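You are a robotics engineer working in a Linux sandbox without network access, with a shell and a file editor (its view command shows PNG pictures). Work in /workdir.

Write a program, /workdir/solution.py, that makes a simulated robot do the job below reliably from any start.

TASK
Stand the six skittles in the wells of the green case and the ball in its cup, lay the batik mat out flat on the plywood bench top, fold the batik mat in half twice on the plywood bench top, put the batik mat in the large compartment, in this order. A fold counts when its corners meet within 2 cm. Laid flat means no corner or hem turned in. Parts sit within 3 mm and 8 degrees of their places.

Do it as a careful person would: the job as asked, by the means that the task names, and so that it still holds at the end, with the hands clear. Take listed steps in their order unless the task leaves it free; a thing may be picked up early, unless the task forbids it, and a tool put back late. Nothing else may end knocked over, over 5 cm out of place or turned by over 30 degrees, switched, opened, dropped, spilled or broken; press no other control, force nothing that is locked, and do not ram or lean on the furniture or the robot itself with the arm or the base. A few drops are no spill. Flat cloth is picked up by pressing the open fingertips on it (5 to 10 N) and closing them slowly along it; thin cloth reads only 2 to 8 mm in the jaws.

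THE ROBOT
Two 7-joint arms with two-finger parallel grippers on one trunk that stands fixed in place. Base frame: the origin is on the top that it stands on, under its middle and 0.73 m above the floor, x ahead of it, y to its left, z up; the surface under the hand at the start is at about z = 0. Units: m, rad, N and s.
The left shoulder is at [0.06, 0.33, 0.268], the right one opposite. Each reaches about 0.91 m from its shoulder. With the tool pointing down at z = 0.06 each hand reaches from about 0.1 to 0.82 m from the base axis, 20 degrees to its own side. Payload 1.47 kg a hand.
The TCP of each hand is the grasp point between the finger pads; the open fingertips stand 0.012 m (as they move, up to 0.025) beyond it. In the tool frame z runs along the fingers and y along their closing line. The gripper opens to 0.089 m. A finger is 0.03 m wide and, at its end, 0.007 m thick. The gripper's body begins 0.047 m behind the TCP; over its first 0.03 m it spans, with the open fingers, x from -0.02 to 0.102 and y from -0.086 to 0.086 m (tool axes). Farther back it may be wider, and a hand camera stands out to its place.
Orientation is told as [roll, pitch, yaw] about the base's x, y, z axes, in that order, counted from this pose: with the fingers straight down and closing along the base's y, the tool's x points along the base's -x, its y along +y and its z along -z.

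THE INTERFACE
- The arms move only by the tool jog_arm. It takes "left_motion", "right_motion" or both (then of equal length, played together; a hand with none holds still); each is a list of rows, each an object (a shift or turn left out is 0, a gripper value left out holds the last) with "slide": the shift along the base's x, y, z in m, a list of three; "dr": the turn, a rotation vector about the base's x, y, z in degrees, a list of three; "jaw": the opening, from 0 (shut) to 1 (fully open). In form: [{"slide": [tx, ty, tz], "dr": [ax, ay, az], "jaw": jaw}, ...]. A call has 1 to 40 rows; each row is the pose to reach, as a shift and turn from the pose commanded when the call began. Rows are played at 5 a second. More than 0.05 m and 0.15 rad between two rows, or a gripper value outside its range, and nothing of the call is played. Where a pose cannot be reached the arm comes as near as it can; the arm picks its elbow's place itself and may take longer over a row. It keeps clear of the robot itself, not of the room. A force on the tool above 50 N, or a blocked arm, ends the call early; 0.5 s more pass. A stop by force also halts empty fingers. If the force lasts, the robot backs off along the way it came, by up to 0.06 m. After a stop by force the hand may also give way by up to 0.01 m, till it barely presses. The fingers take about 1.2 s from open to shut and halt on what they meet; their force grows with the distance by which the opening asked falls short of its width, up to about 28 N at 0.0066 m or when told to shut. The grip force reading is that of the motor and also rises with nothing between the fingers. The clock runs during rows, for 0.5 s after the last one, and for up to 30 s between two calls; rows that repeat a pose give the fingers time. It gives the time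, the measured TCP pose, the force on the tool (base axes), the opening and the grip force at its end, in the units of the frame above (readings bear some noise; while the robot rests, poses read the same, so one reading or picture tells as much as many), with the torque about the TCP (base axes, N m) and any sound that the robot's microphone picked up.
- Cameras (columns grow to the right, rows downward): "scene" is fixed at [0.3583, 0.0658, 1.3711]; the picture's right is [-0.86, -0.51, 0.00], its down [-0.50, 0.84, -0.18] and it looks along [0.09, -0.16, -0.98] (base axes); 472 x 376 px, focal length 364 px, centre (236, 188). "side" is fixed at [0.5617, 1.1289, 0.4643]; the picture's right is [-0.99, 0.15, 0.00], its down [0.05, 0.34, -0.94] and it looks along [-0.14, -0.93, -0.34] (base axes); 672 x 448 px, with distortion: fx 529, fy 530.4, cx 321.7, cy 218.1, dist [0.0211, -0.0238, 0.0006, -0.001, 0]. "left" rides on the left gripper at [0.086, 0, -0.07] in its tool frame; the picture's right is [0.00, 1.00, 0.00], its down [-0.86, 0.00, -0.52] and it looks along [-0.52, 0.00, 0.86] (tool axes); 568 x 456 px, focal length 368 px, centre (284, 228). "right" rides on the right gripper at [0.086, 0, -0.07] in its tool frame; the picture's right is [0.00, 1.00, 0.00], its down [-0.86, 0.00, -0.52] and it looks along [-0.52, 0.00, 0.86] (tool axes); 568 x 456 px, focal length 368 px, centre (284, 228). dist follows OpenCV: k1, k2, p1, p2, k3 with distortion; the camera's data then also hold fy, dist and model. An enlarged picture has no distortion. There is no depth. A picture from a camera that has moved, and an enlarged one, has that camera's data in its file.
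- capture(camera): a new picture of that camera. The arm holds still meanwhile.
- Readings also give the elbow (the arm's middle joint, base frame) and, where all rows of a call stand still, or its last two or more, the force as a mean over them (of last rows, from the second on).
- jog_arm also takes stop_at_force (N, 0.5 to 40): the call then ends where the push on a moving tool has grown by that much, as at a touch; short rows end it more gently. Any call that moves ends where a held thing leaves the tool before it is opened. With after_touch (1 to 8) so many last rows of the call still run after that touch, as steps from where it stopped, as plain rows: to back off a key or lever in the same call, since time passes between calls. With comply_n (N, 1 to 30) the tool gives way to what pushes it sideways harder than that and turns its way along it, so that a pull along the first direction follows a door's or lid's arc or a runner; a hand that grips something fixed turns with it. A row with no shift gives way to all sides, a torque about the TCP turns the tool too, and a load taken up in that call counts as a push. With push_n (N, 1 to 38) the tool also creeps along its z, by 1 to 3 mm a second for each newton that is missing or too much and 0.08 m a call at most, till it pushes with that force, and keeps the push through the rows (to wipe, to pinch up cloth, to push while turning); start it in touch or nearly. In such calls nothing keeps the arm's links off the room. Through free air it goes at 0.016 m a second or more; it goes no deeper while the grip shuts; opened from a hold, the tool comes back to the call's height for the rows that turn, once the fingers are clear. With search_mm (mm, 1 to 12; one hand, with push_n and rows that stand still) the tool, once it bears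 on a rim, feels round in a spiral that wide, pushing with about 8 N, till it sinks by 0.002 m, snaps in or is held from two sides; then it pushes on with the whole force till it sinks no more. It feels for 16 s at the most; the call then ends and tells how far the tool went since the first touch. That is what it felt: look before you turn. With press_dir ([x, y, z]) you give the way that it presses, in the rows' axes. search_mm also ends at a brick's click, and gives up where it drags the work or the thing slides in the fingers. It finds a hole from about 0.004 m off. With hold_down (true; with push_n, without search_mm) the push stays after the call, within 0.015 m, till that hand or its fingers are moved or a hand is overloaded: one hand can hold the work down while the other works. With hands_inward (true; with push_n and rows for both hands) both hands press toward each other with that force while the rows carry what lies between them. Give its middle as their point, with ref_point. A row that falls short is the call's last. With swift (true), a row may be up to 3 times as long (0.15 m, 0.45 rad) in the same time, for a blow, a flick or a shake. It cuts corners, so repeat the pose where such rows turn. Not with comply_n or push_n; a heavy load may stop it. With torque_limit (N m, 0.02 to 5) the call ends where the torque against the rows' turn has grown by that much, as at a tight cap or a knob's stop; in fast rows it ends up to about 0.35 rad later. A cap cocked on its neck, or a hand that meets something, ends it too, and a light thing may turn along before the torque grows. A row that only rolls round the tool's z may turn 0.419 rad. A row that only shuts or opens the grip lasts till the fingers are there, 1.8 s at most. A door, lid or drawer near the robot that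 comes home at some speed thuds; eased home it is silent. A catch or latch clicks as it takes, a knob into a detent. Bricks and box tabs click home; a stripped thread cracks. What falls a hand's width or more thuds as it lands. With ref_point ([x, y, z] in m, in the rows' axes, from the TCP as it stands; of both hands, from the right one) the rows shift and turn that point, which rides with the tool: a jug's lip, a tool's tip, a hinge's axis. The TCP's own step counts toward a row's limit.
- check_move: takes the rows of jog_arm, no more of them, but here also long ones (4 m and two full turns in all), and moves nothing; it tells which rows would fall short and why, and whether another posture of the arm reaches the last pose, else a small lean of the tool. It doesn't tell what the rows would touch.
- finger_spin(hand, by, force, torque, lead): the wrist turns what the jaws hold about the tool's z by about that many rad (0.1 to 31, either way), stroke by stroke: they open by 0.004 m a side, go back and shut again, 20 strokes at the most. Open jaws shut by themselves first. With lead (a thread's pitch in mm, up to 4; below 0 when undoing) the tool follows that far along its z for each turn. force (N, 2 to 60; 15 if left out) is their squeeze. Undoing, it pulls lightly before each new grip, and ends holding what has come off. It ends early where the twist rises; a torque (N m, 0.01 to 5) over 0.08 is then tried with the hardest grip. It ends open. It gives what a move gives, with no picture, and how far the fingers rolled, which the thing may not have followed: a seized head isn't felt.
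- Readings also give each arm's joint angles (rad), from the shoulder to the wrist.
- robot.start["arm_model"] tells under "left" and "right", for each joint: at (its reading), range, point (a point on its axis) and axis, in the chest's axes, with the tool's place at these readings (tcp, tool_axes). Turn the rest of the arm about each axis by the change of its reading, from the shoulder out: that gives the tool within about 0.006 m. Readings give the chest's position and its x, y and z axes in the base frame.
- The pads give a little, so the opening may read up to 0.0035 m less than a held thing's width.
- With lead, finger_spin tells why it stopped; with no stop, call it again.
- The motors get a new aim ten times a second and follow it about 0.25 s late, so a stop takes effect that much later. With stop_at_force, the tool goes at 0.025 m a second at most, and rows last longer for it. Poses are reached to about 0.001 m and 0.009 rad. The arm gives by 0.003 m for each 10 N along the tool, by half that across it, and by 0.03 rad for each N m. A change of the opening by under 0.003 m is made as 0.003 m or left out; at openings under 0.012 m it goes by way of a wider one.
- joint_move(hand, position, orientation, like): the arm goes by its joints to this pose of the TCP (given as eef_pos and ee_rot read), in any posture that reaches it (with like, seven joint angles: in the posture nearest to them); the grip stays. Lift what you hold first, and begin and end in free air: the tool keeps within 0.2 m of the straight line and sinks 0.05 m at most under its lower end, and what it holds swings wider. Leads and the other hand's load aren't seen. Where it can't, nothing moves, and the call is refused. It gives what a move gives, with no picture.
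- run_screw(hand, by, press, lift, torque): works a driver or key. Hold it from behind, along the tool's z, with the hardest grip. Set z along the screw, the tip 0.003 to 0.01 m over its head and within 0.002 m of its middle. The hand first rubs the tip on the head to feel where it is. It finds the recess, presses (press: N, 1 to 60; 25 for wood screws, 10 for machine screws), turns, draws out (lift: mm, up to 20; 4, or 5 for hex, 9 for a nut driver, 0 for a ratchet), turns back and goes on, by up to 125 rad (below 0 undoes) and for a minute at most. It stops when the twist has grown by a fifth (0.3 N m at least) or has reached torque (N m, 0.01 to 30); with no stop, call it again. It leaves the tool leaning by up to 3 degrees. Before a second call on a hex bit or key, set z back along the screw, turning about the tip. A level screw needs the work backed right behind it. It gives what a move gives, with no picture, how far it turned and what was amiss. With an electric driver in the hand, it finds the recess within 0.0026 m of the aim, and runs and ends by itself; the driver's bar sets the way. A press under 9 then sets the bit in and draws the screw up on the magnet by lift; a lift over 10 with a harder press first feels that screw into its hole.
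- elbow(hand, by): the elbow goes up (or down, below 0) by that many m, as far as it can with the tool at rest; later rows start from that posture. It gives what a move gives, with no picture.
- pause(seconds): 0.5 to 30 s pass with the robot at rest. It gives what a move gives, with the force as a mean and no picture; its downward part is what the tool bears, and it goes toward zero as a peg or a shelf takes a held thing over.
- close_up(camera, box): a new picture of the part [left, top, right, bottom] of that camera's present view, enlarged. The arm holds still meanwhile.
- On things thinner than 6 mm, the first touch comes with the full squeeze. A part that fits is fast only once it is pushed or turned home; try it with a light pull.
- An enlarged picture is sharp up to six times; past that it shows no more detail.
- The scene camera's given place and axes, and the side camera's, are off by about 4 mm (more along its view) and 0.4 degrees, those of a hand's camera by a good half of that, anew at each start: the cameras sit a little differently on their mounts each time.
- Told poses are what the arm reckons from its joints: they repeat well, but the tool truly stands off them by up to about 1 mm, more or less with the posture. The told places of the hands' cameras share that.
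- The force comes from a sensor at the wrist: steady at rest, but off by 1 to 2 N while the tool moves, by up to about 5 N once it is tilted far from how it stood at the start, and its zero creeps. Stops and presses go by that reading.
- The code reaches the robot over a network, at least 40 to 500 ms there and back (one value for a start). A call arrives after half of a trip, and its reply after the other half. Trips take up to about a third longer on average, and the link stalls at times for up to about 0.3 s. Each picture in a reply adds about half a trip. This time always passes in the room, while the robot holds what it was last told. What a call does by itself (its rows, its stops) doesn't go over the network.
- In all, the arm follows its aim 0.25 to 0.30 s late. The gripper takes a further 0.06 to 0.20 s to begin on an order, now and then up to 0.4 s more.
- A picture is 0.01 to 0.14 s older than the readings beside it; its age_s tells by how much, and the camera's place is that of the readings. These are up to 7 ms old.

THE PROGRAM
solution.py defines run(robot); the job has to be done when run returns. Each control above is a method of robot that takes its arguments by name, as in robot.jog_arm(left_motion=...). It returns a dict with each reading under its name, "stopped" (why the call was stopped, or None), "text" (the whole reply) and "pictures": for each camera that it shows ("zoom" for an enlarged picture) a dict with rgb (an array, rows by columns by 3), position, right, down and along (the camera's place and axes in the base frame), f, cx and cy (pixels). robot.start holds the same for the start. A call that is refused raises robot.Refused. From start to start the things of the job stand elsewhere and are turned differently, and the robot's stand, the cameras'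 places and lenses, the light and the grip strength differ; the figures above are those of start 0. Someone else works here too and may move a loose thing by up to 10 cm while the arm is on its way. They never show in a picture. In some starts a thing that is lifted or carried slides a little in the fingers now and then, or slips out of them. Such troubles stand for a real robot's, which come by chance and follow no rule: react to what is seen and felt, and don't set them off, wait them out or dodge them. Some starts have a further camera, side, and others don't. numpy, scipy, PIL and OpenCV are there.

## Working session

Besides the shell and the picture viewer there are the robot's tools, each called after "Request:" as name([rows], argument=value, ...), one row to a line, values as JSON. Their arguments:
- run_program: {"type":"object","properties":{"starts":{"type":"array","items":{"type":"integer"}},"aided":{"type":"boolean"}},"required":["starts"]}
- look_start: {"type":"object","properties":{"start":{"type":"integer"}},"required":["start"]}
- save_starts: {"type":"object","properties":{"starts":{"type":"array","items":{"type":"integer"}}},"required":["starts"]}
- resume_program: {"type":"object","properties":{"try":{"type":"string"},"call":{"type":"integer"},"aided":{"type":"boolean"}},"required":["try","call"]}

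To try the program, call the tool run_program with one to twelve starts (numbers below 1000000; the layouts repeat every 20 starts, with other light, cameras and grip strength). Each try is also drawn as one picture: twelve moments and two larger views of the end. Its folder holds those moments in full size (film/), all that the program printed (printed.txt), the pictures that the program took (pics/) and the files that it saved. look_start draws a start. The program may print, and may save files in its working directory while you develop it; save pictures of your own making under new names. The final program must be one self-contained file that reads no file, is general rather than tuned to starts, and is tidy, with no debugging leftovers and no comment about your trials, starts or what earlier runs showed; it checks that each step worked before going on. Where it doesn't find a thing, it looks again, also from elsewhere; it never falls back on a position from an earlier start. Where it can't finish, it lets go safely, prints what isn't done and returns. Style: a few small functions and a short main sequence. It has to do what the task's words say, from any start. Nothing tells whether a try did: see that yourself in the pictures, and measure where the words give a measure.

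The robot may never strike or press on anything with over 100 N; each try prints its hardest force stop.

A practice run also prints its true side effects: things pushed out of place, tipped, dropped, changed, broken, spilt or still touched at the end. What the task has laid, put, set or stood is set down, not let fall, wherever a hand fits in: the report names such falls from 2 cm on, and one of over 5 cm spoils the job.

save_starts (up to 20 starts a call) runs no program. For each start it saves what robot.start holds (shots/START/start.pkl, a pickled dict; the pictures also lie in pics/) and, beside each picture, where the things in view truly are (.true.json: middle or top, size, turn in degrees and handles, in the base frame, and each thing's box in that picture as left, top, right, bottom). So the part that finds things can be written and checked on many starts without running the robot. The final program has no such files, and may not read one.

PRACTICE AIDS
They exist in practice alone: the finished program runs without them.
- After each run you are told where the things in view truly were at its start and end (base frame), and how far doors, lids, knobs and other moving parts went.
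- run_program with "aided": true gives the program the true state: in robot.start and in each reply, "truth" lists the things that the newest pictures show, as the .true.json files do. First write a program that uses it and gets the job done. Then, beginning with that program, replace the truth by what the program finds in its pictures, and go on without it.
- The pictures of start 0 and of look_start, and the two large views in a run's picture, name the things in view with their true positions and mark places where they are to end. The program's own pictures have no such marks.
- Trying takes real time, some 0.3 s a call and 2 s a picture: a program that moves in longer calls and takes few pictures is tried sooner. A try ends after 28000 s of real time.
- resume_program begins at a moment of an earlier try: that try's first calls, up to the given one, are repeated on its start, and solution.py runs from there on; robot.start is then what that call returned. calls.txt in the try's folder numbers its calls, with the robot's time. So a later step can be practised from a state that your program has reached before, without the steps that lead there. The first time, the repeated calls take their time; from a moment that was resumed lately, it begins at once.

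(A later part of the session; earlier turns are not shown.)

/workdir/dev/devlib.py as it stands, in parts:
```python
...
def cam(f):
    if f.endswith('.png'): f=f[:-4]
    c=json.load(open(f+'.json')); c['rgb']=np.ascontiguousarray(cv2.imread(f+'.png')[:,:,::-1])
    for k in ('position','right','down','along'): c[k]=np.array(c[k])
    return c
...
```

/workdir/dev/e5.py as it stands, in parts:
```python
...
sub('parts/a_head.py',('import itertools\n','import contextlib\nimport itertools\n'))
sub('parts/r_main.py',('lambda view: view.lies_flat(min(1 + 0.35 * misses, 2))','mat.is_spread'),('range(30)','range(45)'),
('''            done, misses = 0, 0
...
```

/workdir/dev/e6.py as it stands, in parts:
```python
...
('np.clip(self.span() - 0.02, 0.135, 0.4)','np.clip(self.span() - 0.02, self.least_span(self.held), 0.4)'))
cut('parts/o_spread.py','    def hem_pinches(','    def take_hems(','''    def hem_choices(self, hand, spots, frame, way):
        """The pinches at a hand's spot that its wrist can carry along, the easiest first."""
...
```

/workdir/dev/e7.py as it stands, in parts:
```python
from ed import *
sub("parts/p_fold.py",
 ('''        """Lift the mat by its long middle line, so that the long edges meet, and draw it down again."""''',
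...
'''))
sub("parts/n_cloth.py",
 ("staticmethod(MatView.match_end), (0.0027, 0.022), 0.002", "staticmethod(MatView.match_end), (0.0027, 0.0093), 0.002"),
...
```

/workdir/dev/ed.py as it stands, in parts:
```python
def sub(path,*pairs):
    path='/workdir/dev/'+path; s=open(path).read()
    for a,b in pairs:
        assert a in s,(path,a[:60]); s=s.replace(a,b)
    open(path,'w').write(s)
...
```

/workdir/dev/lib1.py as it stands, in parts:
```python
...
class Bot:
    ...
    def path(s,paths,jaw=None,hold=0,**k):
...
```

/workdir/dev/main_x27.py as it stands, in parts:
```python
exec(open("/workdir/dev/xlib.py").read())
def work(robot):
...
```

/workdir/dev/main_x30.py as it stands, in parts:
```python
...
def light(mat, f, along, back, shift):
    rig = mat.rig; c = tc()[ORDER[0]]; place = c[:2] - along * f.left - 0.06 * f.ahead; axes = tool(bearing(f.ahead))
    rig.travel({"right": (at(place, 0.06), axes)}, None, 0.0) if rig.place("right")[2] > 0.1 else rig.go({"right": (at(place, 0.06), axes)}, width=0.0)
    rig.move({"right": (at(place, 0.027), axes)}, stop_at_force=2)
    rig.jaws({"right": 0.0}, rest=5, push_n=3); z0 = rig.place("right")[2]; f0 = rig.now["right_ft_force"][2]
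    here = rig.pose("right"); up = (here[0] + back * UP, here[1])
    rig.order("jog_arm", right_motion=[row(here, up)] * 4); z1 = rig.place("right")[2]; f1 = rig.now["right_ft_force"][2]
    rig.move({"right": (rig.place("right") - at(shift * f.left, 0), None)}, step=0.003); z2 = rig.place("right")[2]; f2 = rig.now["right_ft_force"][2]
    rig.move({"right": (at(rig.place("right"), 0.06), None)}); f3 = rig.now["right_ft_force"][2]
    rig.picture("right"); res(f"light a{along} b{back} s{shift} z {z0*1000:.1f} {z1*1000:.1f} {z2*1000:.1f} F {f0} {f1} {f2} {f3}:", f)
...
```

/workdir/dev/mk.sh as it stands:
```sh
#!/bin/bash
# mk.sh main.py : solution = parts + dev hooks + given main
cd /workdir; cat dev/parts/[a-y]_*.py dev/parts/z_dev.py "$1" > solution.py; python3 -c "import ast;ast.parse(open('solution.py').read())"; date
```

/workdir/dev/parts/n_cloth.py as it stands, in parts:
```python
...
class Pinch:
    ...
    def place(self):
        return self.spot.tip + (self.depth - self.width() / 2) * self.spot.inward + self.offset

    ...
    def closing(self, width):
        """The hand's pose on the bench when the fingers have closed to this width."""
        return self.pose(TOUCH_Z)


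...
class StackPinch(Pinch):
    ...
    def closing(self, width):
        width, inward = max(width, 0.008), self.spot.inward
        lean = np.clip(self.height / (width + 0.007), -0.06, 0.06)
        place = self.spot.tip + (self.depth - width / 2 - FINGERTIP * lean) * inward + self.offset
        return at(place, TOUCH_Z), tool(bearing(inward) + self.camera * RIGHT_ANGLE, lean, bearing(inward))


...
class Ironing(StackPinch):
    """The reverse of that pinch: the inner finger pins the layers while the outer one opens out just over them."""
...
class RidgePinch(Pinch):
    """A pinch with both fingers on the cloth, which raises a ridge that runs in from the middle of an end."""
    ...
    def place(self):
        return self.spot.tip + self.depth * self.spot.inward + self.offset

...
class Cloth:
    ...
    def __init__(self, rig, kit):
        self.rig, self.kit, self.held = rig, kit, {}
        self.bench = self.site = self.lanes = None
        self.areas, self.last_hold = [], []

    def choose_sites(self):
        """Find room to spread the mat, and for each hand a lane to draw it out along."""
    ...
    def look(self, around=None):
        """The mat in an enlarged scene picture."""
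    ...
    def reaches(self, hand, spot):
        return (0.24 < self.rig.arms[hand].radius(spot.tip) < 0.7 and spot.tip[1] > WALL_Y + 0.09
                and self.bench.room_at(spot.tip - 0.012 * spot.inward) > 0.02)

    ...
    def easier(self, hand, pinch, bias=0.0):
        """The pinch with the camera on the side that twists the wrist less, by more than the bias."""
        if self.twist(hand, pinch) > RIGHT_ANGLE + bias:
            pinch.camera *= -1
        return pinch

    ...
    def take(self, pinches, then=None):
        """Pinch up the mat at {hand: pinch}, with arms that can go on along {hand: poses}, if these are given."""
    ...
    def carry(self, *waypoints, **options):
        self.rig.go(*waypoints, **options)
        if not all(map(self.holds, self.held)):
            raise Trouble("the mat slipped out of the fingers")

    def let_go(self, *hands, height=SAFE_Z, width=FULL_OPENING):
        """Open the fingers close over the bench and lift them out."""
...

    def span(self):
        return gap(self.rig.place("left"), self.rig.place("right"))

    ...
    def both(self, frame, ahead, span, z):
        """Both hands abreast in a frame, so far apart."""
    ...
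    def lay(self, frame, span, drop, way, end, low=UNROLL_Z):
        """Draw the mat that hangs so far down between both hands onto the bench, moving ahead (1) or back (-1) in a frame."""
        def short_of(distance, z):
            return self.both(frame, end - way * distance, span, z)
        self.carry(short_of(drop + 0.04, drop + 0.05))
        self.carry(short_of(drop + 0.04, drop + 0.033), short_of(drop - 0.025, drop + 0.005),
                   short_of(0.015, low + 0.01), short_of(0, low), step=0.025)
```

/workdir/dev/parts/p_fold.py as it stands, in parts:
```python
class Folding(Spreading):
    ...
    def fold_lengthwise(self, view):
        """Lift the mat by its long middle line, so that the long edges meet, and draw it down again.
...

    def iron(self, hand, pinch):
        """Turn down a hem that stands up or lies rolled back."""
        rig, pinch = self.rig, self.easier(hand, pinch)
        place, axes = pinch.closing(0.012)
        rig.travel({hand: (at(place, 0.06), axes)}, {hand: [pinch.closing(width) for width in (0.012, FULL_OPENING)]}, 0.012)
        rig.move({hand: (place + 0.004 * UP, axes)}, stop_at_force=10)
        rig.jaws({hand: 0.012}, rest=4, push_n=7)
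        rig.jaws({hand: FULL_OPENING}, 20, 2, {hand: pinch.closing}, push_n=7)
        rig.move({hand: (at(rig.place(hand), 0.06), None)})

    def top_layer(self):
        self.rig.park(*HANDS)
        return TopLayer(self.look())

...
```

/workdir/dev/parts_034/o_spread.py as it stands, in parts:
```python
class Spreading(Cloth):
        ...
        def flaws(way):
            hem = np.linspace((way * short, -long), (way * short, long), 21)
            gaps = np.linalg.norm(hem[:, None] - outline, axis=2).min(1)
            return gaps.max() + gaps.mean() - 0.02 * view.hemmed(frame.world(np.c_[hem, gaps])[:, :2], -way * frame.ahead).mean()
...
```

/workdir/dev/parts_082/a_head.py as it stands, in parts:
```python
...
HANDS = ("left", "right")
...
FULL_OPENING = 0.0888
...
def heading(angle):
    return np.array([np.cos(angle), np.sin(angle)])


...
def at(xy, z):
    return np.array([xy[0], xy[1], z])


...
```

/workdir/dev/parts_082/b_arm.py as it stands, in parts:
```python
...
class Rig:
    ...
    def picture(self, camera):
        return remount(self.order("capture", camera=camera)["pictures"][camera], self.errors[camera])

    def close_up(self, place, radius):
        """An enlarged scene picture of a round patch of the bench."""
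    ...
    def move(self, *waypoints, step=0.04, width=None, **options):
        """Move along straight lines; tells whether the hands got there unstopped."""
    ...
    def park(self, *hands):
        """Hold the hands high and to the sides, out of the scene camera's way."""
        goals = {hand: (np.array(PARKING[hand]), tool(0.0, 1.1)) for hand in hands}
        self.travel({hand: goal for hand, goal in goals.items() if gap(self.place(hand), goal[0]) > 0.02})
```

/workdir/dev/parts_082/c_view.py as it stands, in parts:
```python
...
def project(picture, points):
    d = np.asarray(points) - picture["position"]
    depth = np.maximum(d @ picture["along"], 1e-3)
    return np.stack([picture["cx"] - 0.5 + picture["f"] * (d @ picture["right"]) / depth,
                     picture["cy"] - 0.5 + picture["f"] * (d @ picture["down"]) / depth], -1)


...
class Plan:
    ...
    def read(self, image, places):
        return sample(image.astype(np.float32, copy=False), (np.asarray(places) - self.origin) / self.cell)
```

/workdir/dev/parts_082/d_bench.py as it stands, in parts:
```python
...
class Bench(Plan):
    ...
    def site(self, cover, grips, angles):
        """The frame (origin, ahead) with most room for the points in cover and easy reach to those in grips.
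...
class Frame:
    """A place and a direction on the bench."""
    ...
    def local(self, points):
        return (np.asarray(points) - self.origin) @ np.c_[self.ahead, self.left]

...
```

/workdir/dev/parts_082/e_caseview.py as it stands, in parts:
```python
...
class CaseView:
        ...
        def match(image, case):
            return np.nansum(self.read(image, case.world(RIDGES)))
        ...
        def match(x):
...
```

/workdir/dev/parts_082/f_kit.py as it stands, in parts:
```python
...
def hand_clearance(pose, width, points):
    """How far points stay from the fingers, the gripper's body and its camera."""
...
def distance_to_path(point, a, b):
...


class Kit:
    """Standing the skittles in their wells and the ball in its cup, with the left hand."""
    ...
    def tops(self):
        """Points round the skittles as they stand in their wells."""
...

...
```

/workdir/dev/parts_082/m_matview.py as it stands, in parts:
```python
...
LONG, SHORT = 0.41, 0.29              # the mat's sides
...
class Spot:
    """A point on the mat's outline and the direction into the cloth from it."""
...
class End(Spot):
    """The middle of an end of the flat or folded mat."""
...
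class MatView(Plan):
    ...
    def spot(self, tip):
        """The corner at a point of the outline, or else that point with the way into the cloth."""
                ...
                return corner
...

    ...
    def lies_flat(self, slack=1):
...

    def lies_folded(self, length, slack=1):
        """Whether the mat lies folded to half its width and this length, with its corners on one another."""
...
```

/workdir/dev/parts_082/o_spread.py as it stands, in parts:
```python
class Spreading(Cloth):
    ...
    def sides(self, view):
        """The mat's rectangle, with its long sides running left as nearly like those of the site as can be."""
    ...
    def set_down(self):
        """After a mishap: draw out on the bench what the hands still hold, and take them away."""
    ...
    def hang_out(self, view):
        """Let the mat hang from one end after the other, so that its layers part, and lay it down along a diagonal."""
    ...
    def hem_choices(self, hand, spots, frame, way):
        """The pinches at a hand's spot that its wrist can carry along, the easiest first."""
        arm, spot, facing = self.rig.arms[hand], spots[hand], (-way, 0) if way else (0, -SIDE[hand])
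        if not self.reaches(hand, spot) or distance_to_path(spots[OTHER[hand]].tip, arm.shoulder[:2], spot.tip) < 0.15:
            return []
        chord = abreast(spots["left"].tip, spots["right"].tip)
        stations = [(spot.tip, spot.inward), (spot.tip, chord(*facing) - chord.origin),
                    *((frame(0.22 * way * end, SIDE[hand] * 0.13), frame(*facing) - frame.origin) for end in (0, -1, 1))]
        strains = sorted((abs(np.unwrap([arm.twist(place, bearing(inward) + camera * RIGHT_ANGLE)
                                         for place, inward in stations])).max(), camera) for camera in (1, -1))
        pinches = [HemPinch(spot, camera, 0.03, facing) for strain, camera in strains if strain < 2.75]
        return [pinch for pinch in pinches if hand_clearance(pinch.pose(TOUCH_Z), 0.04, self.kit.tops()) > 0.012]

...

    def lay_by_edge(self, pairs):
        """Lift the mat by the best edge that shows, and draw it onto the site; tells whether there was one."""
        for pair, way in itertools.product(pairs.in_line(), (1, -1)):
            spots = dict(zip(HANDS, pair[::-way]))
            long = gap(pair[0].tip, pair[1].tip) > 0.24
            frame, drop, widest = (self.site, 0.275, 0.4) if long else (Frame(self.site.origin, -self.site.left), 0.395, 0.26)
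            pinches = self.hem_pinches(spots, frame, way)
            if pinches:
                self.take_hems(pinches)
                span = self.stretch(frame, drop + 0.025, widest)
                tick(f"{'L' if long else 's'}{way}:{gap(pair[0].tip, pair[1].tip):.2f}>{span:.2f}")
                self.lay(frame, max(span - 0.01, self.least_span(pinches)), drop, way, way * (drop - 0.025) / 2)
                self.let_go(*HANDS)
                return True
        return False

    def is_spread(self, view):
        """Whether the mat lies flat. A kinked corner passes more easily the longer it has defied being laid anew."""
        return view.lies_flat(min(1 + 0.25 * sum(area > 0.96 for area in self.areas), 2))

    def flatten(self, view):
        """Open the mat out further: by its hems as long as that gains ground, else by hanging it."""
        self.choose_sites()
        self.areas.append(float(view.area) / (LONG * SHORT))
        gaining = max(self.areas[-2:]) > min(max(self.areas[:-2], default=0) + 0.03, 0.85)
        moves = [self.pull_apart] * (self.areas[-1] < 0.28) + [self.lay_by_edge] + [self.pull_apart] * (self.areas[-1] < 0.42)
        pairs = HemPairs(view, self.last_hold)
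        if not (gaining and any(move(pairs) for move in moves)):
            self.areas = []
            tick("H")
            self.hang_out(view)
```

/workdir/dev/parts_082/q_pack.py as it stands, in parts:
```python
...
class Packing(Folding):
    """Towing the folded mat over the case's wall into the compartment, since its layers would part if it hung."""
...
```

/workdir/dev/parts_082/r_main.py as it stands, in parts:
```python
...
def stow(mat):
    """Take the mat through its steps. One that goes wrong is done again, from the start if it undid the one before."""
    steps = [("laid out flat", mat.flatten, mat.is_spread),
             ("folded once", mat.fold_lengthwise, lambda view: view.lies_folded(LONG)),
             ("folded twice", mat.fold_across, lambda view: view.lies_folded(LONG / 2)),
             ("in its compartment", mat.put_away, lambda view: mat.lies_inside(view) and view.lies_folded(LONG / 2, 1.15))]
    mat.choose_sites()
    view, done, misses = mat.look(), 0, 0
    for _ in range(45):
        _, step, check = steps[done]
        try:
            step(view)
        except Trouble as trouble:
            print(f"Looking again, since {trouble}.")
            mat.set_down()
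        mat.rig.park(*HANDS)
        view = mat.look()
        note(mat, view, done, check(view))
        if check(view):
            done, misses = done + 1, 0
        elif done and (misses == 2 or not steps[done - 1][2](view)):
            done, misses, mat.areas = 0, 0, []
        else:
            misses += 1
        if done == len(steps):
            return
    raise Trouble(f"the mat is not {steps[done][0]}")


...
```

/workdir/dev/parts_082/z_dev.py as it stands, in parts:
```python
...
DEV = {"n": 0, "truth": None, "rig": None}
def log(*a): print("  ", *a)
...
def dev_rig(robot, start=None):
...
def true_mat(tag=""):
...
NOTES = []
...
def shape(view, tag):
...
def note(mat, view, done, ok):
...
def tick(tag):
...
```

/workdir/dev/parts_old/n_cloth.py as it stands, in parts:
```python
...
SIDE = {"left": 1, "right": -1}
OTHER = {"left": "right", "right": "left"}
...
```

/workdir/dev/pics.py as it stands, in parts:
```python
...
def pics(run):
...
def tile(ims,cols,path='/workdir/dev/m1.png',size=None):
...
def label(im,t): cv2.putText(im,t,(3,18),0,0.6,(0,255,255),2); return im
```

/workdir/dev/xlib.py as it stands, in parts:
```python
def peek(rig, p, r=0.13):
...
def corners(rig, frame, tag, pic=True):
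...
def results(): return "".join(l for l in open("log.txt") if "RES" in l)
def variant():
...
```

```bash
cd /workdir/dev; grep -n "def distance_to_path" -A6 parts/*.py; grep -n "def hand_clearance" -A14 parts/*.py; cat > e8.py <<'EOF'
from ed import *
import re
src = open("parts/p_fold.py").read()
iron = src[src.index("    def iron(self, hand, pinch):"):src.index("    def top_layer(self):")]
sub("parts/p_fold.py", (iron, ""))
sub("parts/n_cloth.py", ("    def span(self):", iron + "    def span(self):"),
    ("self.areas, self.last_hold = [], []", "self.areas, self.last_hold, self.ironed = [], [], False"))
sub("parts/o_spread.py",
 ('''        if not self.reaches(hand, spot) or distance_to_path(spots[OTHER[hand]].tip, arm.shoulder[:2], spot.tip) < 0.15:
''', '''        other = np.linspace(self.rig.arms[OTHER[hand]].shoulder[:2], spots[OTHER[hand]].tip, 8)
        if not self.reaches(hand, spot) or min(distance_to_path(point, arm.shoulder[:2], spot.tip) for point in other) < 0.15:
'''),
 ('''    def lay_by_edge(self, pairs):
        """Lift the mat by the best edge that shows, and draw it onto the site; tells whether there was one."""
''', '''    def lay_by_edge(self, pairs):
        """Lift the mat by the best edge that shows, and draw it onto the site; tells whether there was one.

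        A mat that ironing has not made flat is turned over, so that what curls under it comes to stand up."""
'''),
 ('''                self.lay(frame, max(span''', '''                way *= -1 if self.ironed else 1
                self.lay(frame, max(span'''),
 ('''    def is_spread(self, view):''', '''    def iron_corners(self, view):
        """Turn down the corners of the spread mat, as far as the hands have room."""
        frame, (short, long) = self.sides(view)
        for (hand, s), way in itertools.product(SIDE.items(), (1, -1)):
            corner = Spot(frame(way * short, s * long), -way * frame.ahead - s * frame.left)
            pinch = self.easier(hand, Ironing(corner, 1, 0.07))
            if self.reaches(hand, corner) and hand_clearance(pinch.closing(FULL_OPENING), FULL_OPENING, self.kit.tops()) > 0.012:
                self.iron(hand, pinch)
        self.ironed = True

    def is_spread(self, view):'''),
 ('''        return view.lies_flat(min(''', '''        return self.ironed and view.lies_flat(min('''),
 ('''        self.choose_sites()
        self.areas.append''', '''        self.choose_sites()
        if not self.ironed and view.lies_flat(3):
            tick("I")
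            return self.iron_corners(view)
        self.areas.append'''),
 ('''        if not (gaining and any(move(pairs) for move in moves)):
            self.areas = []
            tick("H")
            self.hang_out(view)
''', '''        try:
            if not (gaining and any(move(pairs) for move in moves)):
                self.areas = []
                tick("H")
                self.hang_out(view)
        finally:
            self.ironed = False
'''))
sub("parts/r_main.py", ("done, misses, mat.areas = 0, 0, []", "done, misses, mat.areas, mat.ironed = 0, 0, [], False"))
EOF
python3 e8.py; cat > main_s2.py <<'EOF'
DEV.update(limit=480)
def kinks(mat, view):
    c = true_mat(); f = mat.sides(view)[0]; P = f.local(c[:, :2]); sg = np.sign(P); d = P - sg * (0.145, 0.205); e = (d - np.median(d, 0)) * -sg
    return "(" + " ".join(f"{k}{'n' if sg[k, 0] < 0 else 'f'}:{np.hypot(*np.maximum(e[k], 0))*1000:.0f},{c[k, 2]*1000:.0f}" for k in range(4) if max(*e[k], c[k, 2]) > 0.006) + ")" if view.area > 0.95 * LONG * SHORT else ""
def work(robot):
    rig = dev_rig(robot); kit = Kit(rig); rig.park(*HANDS); rig.picture("scene")
    t = [t for t in DEV["truth"] if "case" in t["name"]][0]
    kit.case = Frame(t["centre"][:2], heading(np.radians(t["yaw"])))
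    mat = Packing(rig, kit); mat.choose_sites(); view = mat.look(); DEV["limit"] += rig.now["clock"]
    for k in range(12):
        try: mat.flatten(view)
        except Trouble as e:
            print("Looking again", e); NOTES.append(f"<{e}>"[:40]); mat.set_down()
        rig.park(*HANDS); view = mat.look(); shape(view, "spread")
        ok = mat.is_spread(view); NOTES.append("S" + ("" if ok else "!") + f"{view.flaws()[0].max()*1000:.0f}/{view.flaws()[1]*1000:.0f}@{rig.now['clock']:.0f}" + kinks(mat, view))
        if ok: break
        tick("")
    DEV.update(limit=1e9)
    mat.fold_lengthwise(view); rig.park(*HANDS); view = mat.look(); note(mat, view, 1, view.lies_folded(LONG))
    return " ".join(NOTES)
EOF
cd ..; dev/mk.sh dev/main_s2.py
```

```text
parts/f_kit.py:22:def distance_to_path(point, a, b):
parts/f_kit.py-23-    return gap(point, a + np.clip((point - a) @ (b - a) / max((b - a) @ (b - a), 1e-9), 0, 1) * (b - a))
parts/f_kit.py-24-
parts/f_kit.py-25-
parts/f_kit.py-26-class Kit:
parts/f_kit.py-27-    """Standing the skittles in their wells and the ball in its cup, with the left hand."""
parts/f_kit.py-28-
parts/f_kit.py:8:def hand_clearance(pose, width, points):
parts/f_kit.py-9-    """How far points stay from the fingers, the gripper's body and its camera."""
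parts/f_kit.py-10-    local = (points - pose[0]) @ pose[1]
parts/f_kit.py-11-    local[:, 1] = abs(local[:, 1])
parts/f_kit.py-12-    boxes = np.array([[(-0.015, width / 2, -1), (0.015, width / 2 + 0.007, FINGERTIP)],
parts/f_kit.py-13-                      [(-0.013, width / 2, -1), (0.013, width / 2 + 0.017, FINGERTIP - 0.012)],
parts/f_kit.py-14-                      [(-0.013, 0, -1), (0.013, 0.062, -0.022)],
parts/f_kit.py-15-                      [(-0.022, 0, -1), (0.022, 0.06, -0.046)],
parts/f_kit.py-16-                      [(-0.04, 0, -1), (0.04, 0.06, -0.075)],
parts/f_kit.py-17-                      [(0.065, 0, -1), (0.102, 0.03, -0.046)]])
parts/f_kit.py-18-    boxes[2:, 0, 1] = -1
parts/f_kit.py-19-    return np.maximum(boxes[:, None, 0] - local, local - boxes[:, None, 1]).max(2).min()
parts/f_kit.py-20-
parts/f_kit.py-21-
parts/f_kit.py-22-def distance_to_path(point, a, b):
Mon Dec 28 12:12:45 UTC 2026
```

Request:
resume_program(try="083_start148", call=108, aided=true)

```text
start 148: the program ran to its end; ended at 348 s after 64 calls; force stops 0; side effects: none; picture: runs/086_start148/film.png
truly, at the start (base frame, m): green game case middle [0.733, 0.167, 0.012], turned 45.0 degrees; red ball middle [0.772, 0.276, 0.02], turned 45.0 degrees; wooden skittle middle [0.666, 0.107, 0.041], turned 45.0 degrees; wooden skittle middle [0.71, 0.159, 0.041], turned 45.0 degrees; wooden skittle middle [0.762, 0.203, 0.041], turned 45.0 degrees; wooden skittle middle [0.606, 0.175, 0.041], turned 45.0 degrees; wooden skittle middle [0.658, 0.219, 0.041], turned 45.0 degrees; wooden skittle middle [0.702, 0.27, 0.041], turned 45.0 degrees; batik mat middle [0.406, 0.116, 0.022], its own corners [[0.473, 0.056, 0.001], [0.313, 0.05,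 0.022], [0.36, 0.042, 0.047], [0.457, 0.19, 0.001]], 21% lying open; plywood bench top top [0.546, -0.058, 0.0], turned -180.0 degrees; large compartment top [0.699, 0.201, 0.004], turned 45.0 degrees
truly, at the end (base frame, m): green game case middle [0.733, 0.167, 0.012], turned 45.0 degrees; red ball middle [0.772, 0.276, 0.02], turned 45.0 degrees; wooden skittle middle [0.666, 0.107, 0.041], turned 45.0 degrees; wooden skittle middle [0.71, 0.159, 0.041], turned 45.0 degrees; wooden skittle middle [0.762, 0.203, 0.041], turned 45.0 degrees; wooden skittle middle [0.606, 0.175, 0.041], turned 45.0 degrees; wooden skittle middle [0.658, 0.219, 0.041], turned 45.0 degrees; wooden skittle middle [0.702, 0.27, 0.041], turned 45.0 degrees; batik mat middle [0.412, -0.079, 0.003], its own corners [[0.39, 0.136, 0.003], [0.555, -0.224, 0.021], [0.56, -0.242, 0.002], [0.383, 0.138, 0.001]], 51% lying open; plywood bench top top [0.546, -0.058, 0.0], turned -180.0 degrees; large compartment top [0.699, 0.201, 0.004], turned 45.0 degrees
I S6/6@301(1f:7,18) F27/19
```

Request:
resume_program(try="083_start143", call=162, aided=true)

```text
start 143: the program ran to its end; ended at 598 s after 156 calls; force stops 0; side effects: none; picture: runs/087_start143/film.png
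truly, at the start (base frame, m): green game case middle [0.736, 0.163, 0.012], turned 97.0 degrees; red ball middle [0.673, 0.261, 0.02], turned 97.0 degrees; wooden skittle middle [0.743, 0.073, 0.041], turned 97.0 degrees; wooden skittle middle [0.729, 0.14, 0.041], turned 97.0 degrees; wooden skittle middle [0.725, 0.208, 0.041], turned 97.0 degrees; wooden skittle middle [0.653, 0.066, 0.041], turned 97.0 degrees; wooden skittle middle [0.649, 0.134, 0.041], turned 97.0 degrees; wooden skittle middle [0.635, 0.201, 0.041], turned 97.0 degrees; batik mat middle [0.325, 0.119, 0.024], its own corners [[0.391, 0.056, 0.001], [0.235, 0.086, 0.001], [0.296, 0.063, 0.032], [0.433, 0.177, 0.001]], 22% lying open; plywood bench top top [0.546, -0.058, 0.0], turned -180.0 degrees; large compartment top [0.688, 0.157, 0.004], turned 97.0 degrees
truly, at the end (base frame, m): green game case middle [0.736, 0.163, 0.012], turned 97.0 degrees; red ball middle [0.673, 0.261, 0.02], turned 97.0 degrees; wooden skittle middle [0.743, 0.073, 0.041], turned 97.0 degrees; wooden skittle middle [0.729, 0.14, 0.041], turned 97.0 degrees; wooden skittle middle [0.725, 0.208, 0.041], turned 97.0 degrees; wooden skittle middle [0.653, 0.066, 0.041], turned 97.0 degrees; wooden skittle middle [0.649, 0.134, 0.041], turned 97.0 degrees; wooden skittle middle [0.635, 0.201, 0.041], turned 97.0 degrees; batik mat middle [0.422, -0.08, 0.003], its own corners [[0.367, 0.125, 0.001], [0.545, -0.253, 0.001], [0.574, -0.241, 0.007], [0.395, 0.132, 0.022]], 51% lying open; plywood bench top top [0.546, -0.058, 0.0], turned -180.0 degrees; large compartment top [0.688, 0.157, 0.004], turned 97.0 degrees
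I S!27/21@376(1f:2,14 3n:48,3)  L1:0.32>0.33 S!27/22@428(0n:0,15 1n:2,8 2f:2,11 3f:43,15)  L1:0.31>0.31 S!25/18@482(0n:0,15 1n:1,9 2f:1,9 3f:37,18)  I S11/9@552(0n:0,12 1n:0,8 2f:0,8 3f:8,21) F36/31
```

```bash
cd /workdir; grep -E "^   (middle|step1)" runs/087_start143/log.txt runs/086_start148/log.txt | cut -c1-250; cat > dev/t52.py <<'EOF'
import sys,re; sys.path.insert(0,'/workdir/dev')
from pics import *
ims=[]
for run in sys.argv[1:]:
    for f,l in pics('/workdir/runs/'+run):
        s=[x for x in l if x.startswith(('   step','   spread'))]
        if s:
            im=cv2.imread(f); p=cam(f); C=np.array(eval(re.search(r'\[\[.*?\]\]',[x for x in l if 'MAT' in x][0])[0]))
            for k,uv in enumerate(project(p,C)): cv2.circle(im,tuple(int(x) for x in uv),3,[(0,0,255),(0,255,0),(255,255,0),(255,0,255)][k],-1)
            ims.append(label(im,run))
tile(ims,4,size=500)
EOF
python3 dev/t52.py 087_start143 086_start148
```

```text
runs/087_start143/log.txt:   middle 1.0408340855860843e-17
runs/087_start143/log.txt:   middle 0.0005000000000000109
runs/087_start143/log.txt:   step1 sides [145 416] area 0.511 flaws [ 0  1  2 11] 9 true [[35, 210, 1], [39, -207, 1], [70, -209, 7], [63, 205, 22]] gaps [ 32  36 414 414 418 421]
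runs/086_start148/log.txt:   middle 1.0408340855860843e-17
runs/086_start148/log.txt:   middle -0.00049999999999999
runs/086_start148/log.txt:   step1 sides [142 413] area 0.497 flaws [1 1 7 4] 6 true [[80, 205, 3], [75, -191, 21], [72, -209, 2], [75, 210, 1]] gaps [  8  27 396 401 414 419]
```

View /workdir/dev/m1.png

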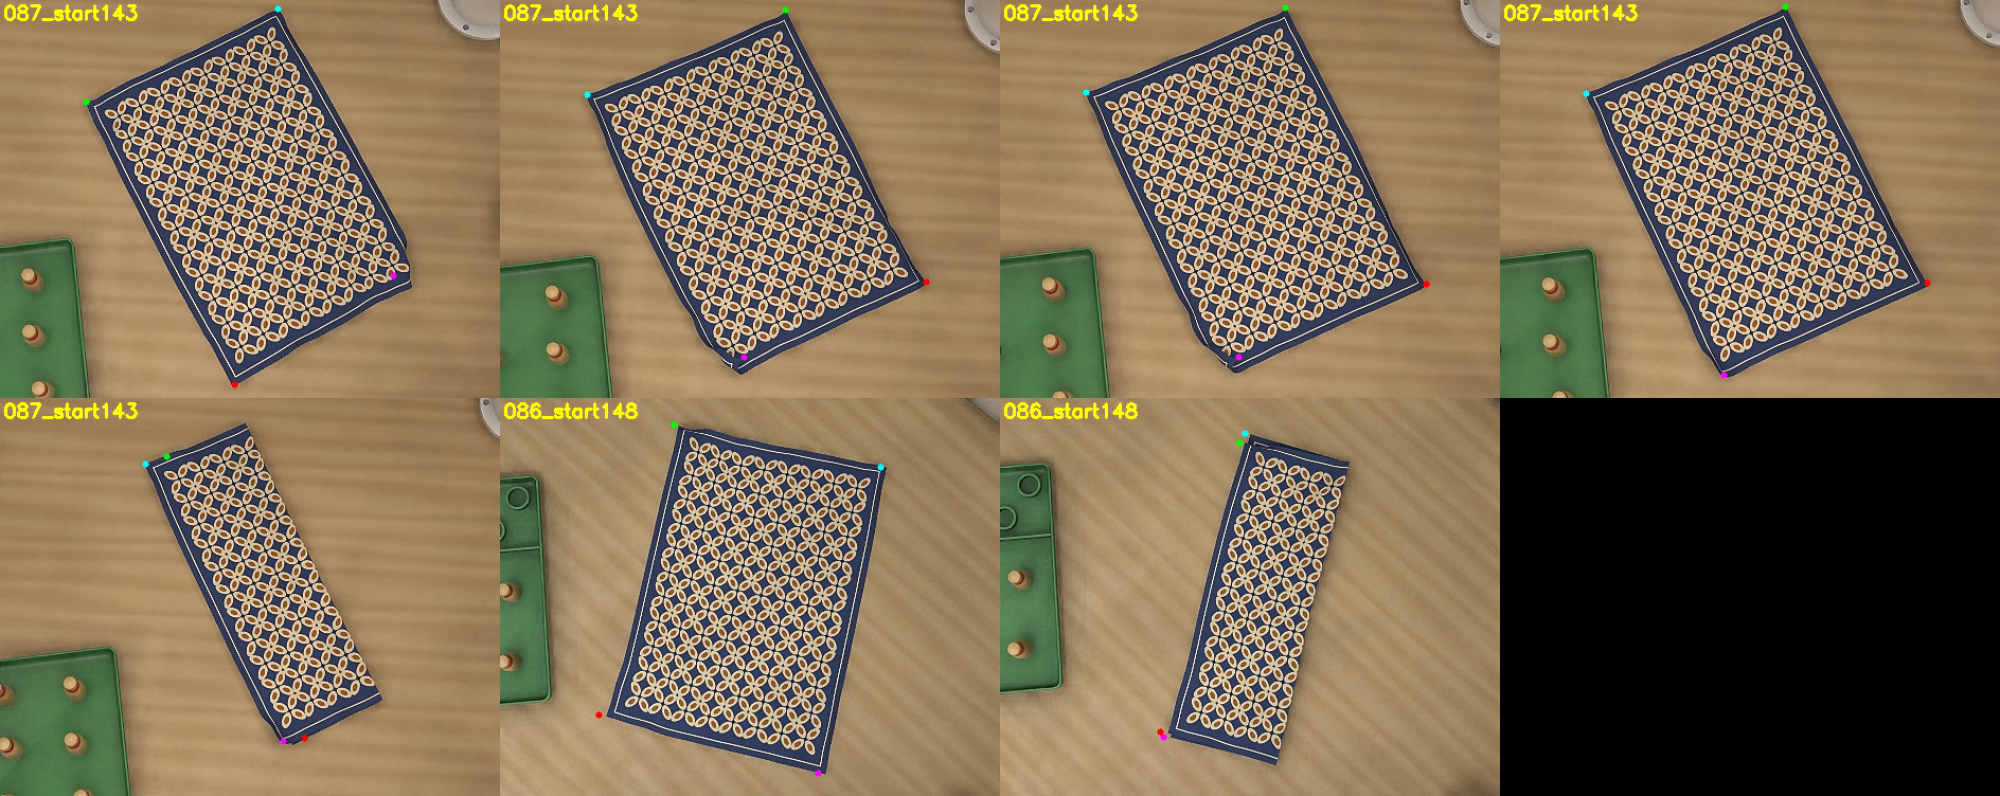

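```bash
cd /workdir; cat > dev/t53.py <<'EOF'
import glob,re,sys,numpy as np,collections
H=collections.defaultdict(list)
for run in sorted(glob.glob('/workdir/runs/0[78]*_start*')):
    if not 79<=int(run.split('/')[-1][:3])<=83: continue
    try: L=open(run+'/log.txt').read().split('\n')
    except: continue
    hang=None; prev=''; last=None
    for l in L:
        m=re.match(r'   MAT\s+(\[\[.*?\]\])',l)
        if m and prev.startswith('   span'): hang=np.array(eval(m[1]))[:,2]
        m=re.match(r'   (spread|step0) sides \[(\d+) (\d+)\] area ([\d.]+) .* true (\[\[.*\]\]) gaps',l)
        if m:
            if float(m[4])>0.97 and hang is not None and (hang>0.2).sum()==2:
                Q=np.array(eval(m[5]),float); P=Q[:,:2]; sg=np.sign(P); d=P-sg*(145,205); e=(d-np.median(d,0))*-sg
                top=tuple(np.flatnonzero(hang>0.2)); kind='L' if top in((0,1),(2,3)) else 's'
                for k in range(4): H[kind,'held' if k in top else 'trail','odd' if k%2 else 'even'].append((int(Q[k,2]),int(np.hypot(*np.maximum(e[k],0)))))
            hang=None
        prev=l
for k in sorted(H): print(k,len(H[k]),' '.join('%d,%d'%x for x in sorted(H[k]) if max(x)>=6))
EOF
python3 dev/t53.py; cat dev/t48.py | head -30; python3 dev/t48.py 2>&1 | tail -50
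```

```text
('L', 'held', 'even') 56 1,6 6,0 6,0 6,0 6,4 7,0 7,0 7,0 8,0 8,0 9,0 10,3 14,0 19,12
('L', 'held', 'odd') 56 1,6 1,6 1,7 1,7 1,7 1,7 1,9 1,9 1,10 1,11 1,11 1,13 1,17 1,17 1,20 1,24 1,25 1,25 1,36 1,37 1,42 1,47 2,77 3,9 5,10 6,5 7,3 8,7 9,1 10,7 11,2 11,6 14,3 14,9 14,10 15,11 15,16 21,9 22,8 24,23 24,24 29,15
('L', 'trail', 'even') 56 1,7 1,10 2,6 6,0 6,0 7,0 7,0 7,0 8,0 8,1 8,1 9,5 13,0 14,5
('L', 'trail', 'odd') 56 1,7 1,12 1,18 1,20 1,30 1,31 1,35 1,40 1,56 2,47 3,10 3,12 7,4 8,1 8,1 8,2 8,7 9,2 11,3 11,9 12,2 13,3 14,1 15,0 15,4 15,17 17,6 18,15 20,22 21,5 21,5 23,6 23,19 31,20
('s', 'held', 'even') 5 
('s', 'held', 'odd') 5 1,7 1,23
('s', 'trail', 'even') 5 6,0
('s', 'trail', 'odd') 5 1,10 11,4 13,7
import glob,re,numpy as np,cv2,sys
R=[]
for run in sorted(glob.glob('runs/0[4-9][0-9]_*')):
  try:
    L=open(run+'/log.txt').read().split('\n')
    st=[i for i,l in enumerate(L) if l.startswith(('   step','   spread'))]
    for a,b in zip(st,st[1:]):
        if not L[b].startswith('   step1') or L[a].startswith('   step1'): continue
        C=np.array(eval(re.search(r'\[\[.*?\]\]',[l for l in L[:a] if 'MAT' in l][-1])[0]))
        D=np.array(eval(re.search(r'\[\[.*?\]\]',[l for l in L[:b] if 'MAT' in l][-1])[0]))
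        far=np.argsort(-(C[:,:2]@[0.9,0.42]))[:2]; near=[i for i in range(4) if i not in far]
        far=sorted(far,key=lambda i:-C[i,1]); near=sorted(near,key=lambda i:-C[i,1])
        ah=C[far[0],:2]-C[far[1],:2]; ah=np.array([ah[1],-ah[0]])/np.linalg.norm(ah)
        sq=[l for l in L[a:b] if 'jog_a' in l and l.count(' o')>=2]
        pin=[l for l in sq if float(re.findall(r'\[\s*\S+\s+\S+\s+(\S+?)\s*\] r',l)[0])<0.035]
        P=np.array([[float(x) for x in m.split()] for m in re.findall(r'[LR] \[(.*?)\]',pin[1])])
        ah2=D[far[0],:2]-D[far[1],:2]; ah2=np.array([ah2[1],-ah2[0]])/np.linalg.norm(ah2)
        for k in (0,1):
            R.append((int(run[5:8]),1000*((P[k,:2]-(C[far[k],:2]+C[near[k],:2])/2)@ah),1000*((D[near[k],:2]-D[far[k],:2])@ah2),1000*np.linalg.norm(C[far[k],:2]-C[near[k],:2]),1000*C[near[k],2],1000*C[far[k],2],1000*np.linalg.norm(D[near[k]]-D[far[k]])))
  except Exception as e: pass
R=np.array(R); np.set_printoptions(suppress=True,linewidth=200)
ok=R[(R[:,3]>286)]
for lo in range(-8,14,2):
    s=ok[(ok[:,1]>=lo)&(ok[:,1]<lo+2)]; print(lo,np.sort(s[:,2]).round().astype(int))
good=R[abs(R[:,1]-2)<4]
print('near corner z vs gap'); 
for lo,hi in ((0,4),(4,8),(8,12),(12,16),(16,40)):
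    print(lo,'near',np.sort(good[(good[:,4]>=lo)&(good[:,4]<hi)&(good[:,5]<8)][:,6]).round().astype(int),' far',np.sort(good[(good[:,5]>=lo)&(good[:,5]<hi)&(good[:,4]<8)][:,6]).round().astype(int) if lo else '')
-8 []
-6 []
-4 [-5]
-2 [-6 -5 -4 -3 -2]
0 [-12  -9  -9  -9  -9  -6  -6  -4  -4  -3  -3  -2  -1]
2 [-31 -28 -25 -24 -21  -9  -8  -7  -6  -6  -6  -6  -6  -5  -5  -4  -4  -3  -3  -3]
4 [-25  -9  -8  -8  -7  -6  -6  -5  -5  -4  -4  -4  -4  -3  -3  -2  -2  -1  -1   1]
6 [-9 -9 -7 -5 -5 -5 -3 -2 -2 -2  0  4 13 22]
8 [ 0  4 11 26]
10 [20 22 25 34]
12 []
near corner z vs gap
0 near [ 2  4  4  4  4  4  4  4  5  5  5  6  6  6  6  6  7  7  7  7  7  8  9  9  9  9  9 10 10 10 10 10 10 10 11 12 15 15 17 20]  far 
4 near [ 9 12 13 16 27]  far [ 5  7 10 10 10 10 12 12 15 15 17 20 27]
8 near [ 9 13 14 18 26 28]  far [ 9 10 10 10 12 14 15 15 16 18 19 23]
12 near [ 5 18 35 42]  far [15 16 19]
16 near [24 35]  far [27 36]
```

```bash
cd /workdir; grep -B4 "^   spread" runs/087_start143/log.txt | grep "^#" | tail -2 | cut -c1-120; grep -c refused runs/087_start143/log.txt; grep -n close_up runs/087_start143/calls.txt | tail -3; head -3 runs/087_start143/calls.txt; echo 0 > dev/counter; cat > dev/main_x28.py <<'EOF'
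exec(open("/workdir/dev/xlib.py").read())
def work(robot):
    V = variant()
    rig = dev_rig(robot); kit = Kit(rig); rig.picture("scene")
    t = [t for t in DEV["truth"] if "case" in t["name"]][0]
    kit.case = Frame(t["centre"][:2], heading(np.radians(t["yaw"])))
    self = mat = Packing(rig, kit); mat.choose_sites(); view = mat.look()
    frame, (short, long) = self.sides(view)
    self.take({hand: RidgePinch(End(frame(0, s * long), -s * frame.left, short), s, 0.024) for hand, s in SIDE.items()})
    self.carry({hand: (at(self.rig.place(hand), 0.175), None) for hand in HANDS}, step=0.02)
    span = self.span() - 0.002
    def st(a, z, d=0): return self.both(self.site, a, span - d, z)
    def rep(tag):
        rig.close_up(self.site.origin, 0.3); corners(rig, self.site, tag, False); peek(rig, at(self.site(0.1, 0.2), 0.04), 0.12)
    self.carry(st(0.18, 0.185, 0.005)); self.carry(st(0.18, 0.168, 0.005)); rep("hang")
    self.carry(st(0.04, 0.115, 0.005), step=0.15, swift=True); rep("swift"); print("RES F", rig.now["left_ft_force"], rig.now["right_ft_force"], rig.now["stopped"])
    self.carry(st(-0.045, 0.046), st(-0.06, 0.036), step=0.02)
    self.let_go(*HANDS); rig.park(*HANDS); view = mat.look(); corners(rig, self.site, "end", False); note(mat, view, 1, view.lies_folded(LONG))
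    return " ".join(NOTES) + "\n" + results()
EOF
dev/mk.sh dev/main_x28.py
```

```text
#98 pic {'camera': 'scene', 'box': [154, 122, 349, 277]}
#133 pic {'camera': 'scene', 'box': [154, 122, 349, 277]}
0
263:263 482.6 s close_up
298:298 553.3 s close_up
318:318 597.4 s close_up
1 4.6 s joint_move
2 7.7 s joint_move
3 7.8 s capture
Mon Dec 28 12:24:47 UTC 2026
```

Request:
resume_program(try="087_start143", call=298, aided=true)

```text
start 143: the program ran to its end; ended at 603 s after 34 calls; force stops 0; side effects: none; picture: runs/088_start143/film.png
truly, at the start (base frame, m): green game case middle [0.736, 0.163, 0.012], turned 97.0 degrees; red ball middle [0.673, 0.261, 0.02], turned 97.0 degrees; wooden skittle middle [0.743, 0.073, 0.041], turned 97.0 degrees; wooden skittle middle [0.729, 0.14, 0.041], turned 97.0 degrees; wooden skittle middle [0.725, 0.208, 0.041], turned 97.0 degrees; wooden skittle middle [0.653, 0.066, 0.041], turned 97.0 degrees; wooden skittle middle [0.649, 0.134, 0.041], turned 97.0 degrees; wooden skittle middle [0.635, 0.201, 0.041], turned 97.0 degrees; batik mat middle [0.325, 0.119, 0.024], its own corners [[0.391, 0.056, 0.001], [0.235, 0.086, 0.001], [0.296, 0.063, 0.032], [0.433, 0.177, 0.001]], 22% lying open; plywood bench top top [0.546, -0.058, 0.0], turned -180.0 degrees; large compartment top [0.688, 0.157, 0.004], turned 97.0 degrees
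truly, at the end (base frame, m): green game case middle [0.736, 0.163, 0.012], turned 97.0 degrees; red ball middle [0.673, 0.261, 0.02], turned 97.0 degrees; wooden skittle middle [0.743, 0.073, 0.041], turned 97.0 degrees; wooden skittle middle [0.729, 0.14, 0.041], turned 97.0 degrees; wooden skittle middle [0.725, 0.208, 0.041], turned 97.0 degrees; wooden skittle middle [0.653, 0.066, 0.041], turned 97.0 degrees; wooden skittle middle [0.649, 0.134, 0.041], turned 97.0 degrees; wooden skittle middle [0.635, 0.201, 0.041], turned 97.0 degrees; batik mat middle [0.422, -0.081, 0.003], its own corners [[0.392, 0.137, 0.001], [0.571, -0.241, 0.001], [0.573, -0.241, 0.012], [0.389, 0.128, 0.025]], 51% lying open; plywood bench top top [0.546, -0.058, 0.0], turned -180.0 degrees; large compartment top [0.688, 0.157, 0.004], turned 97.0 degrees
F26/9
RES hang [[165, 208, 13], [172, -207, 9], [190, -210, 12], [204, 201, 21]] 418
RES swift [[92, 207, 1], [98, -207, 1], [102, -207, 11], [87, 202, 24]] 415
RES F [0.6, 0.0, 0.6] [-0.2, -0.3, 0.1] None
RES end [[66, 209, 1], [69, -210, 1], [71, -211, 12], [60, 202, 25]] 419
```

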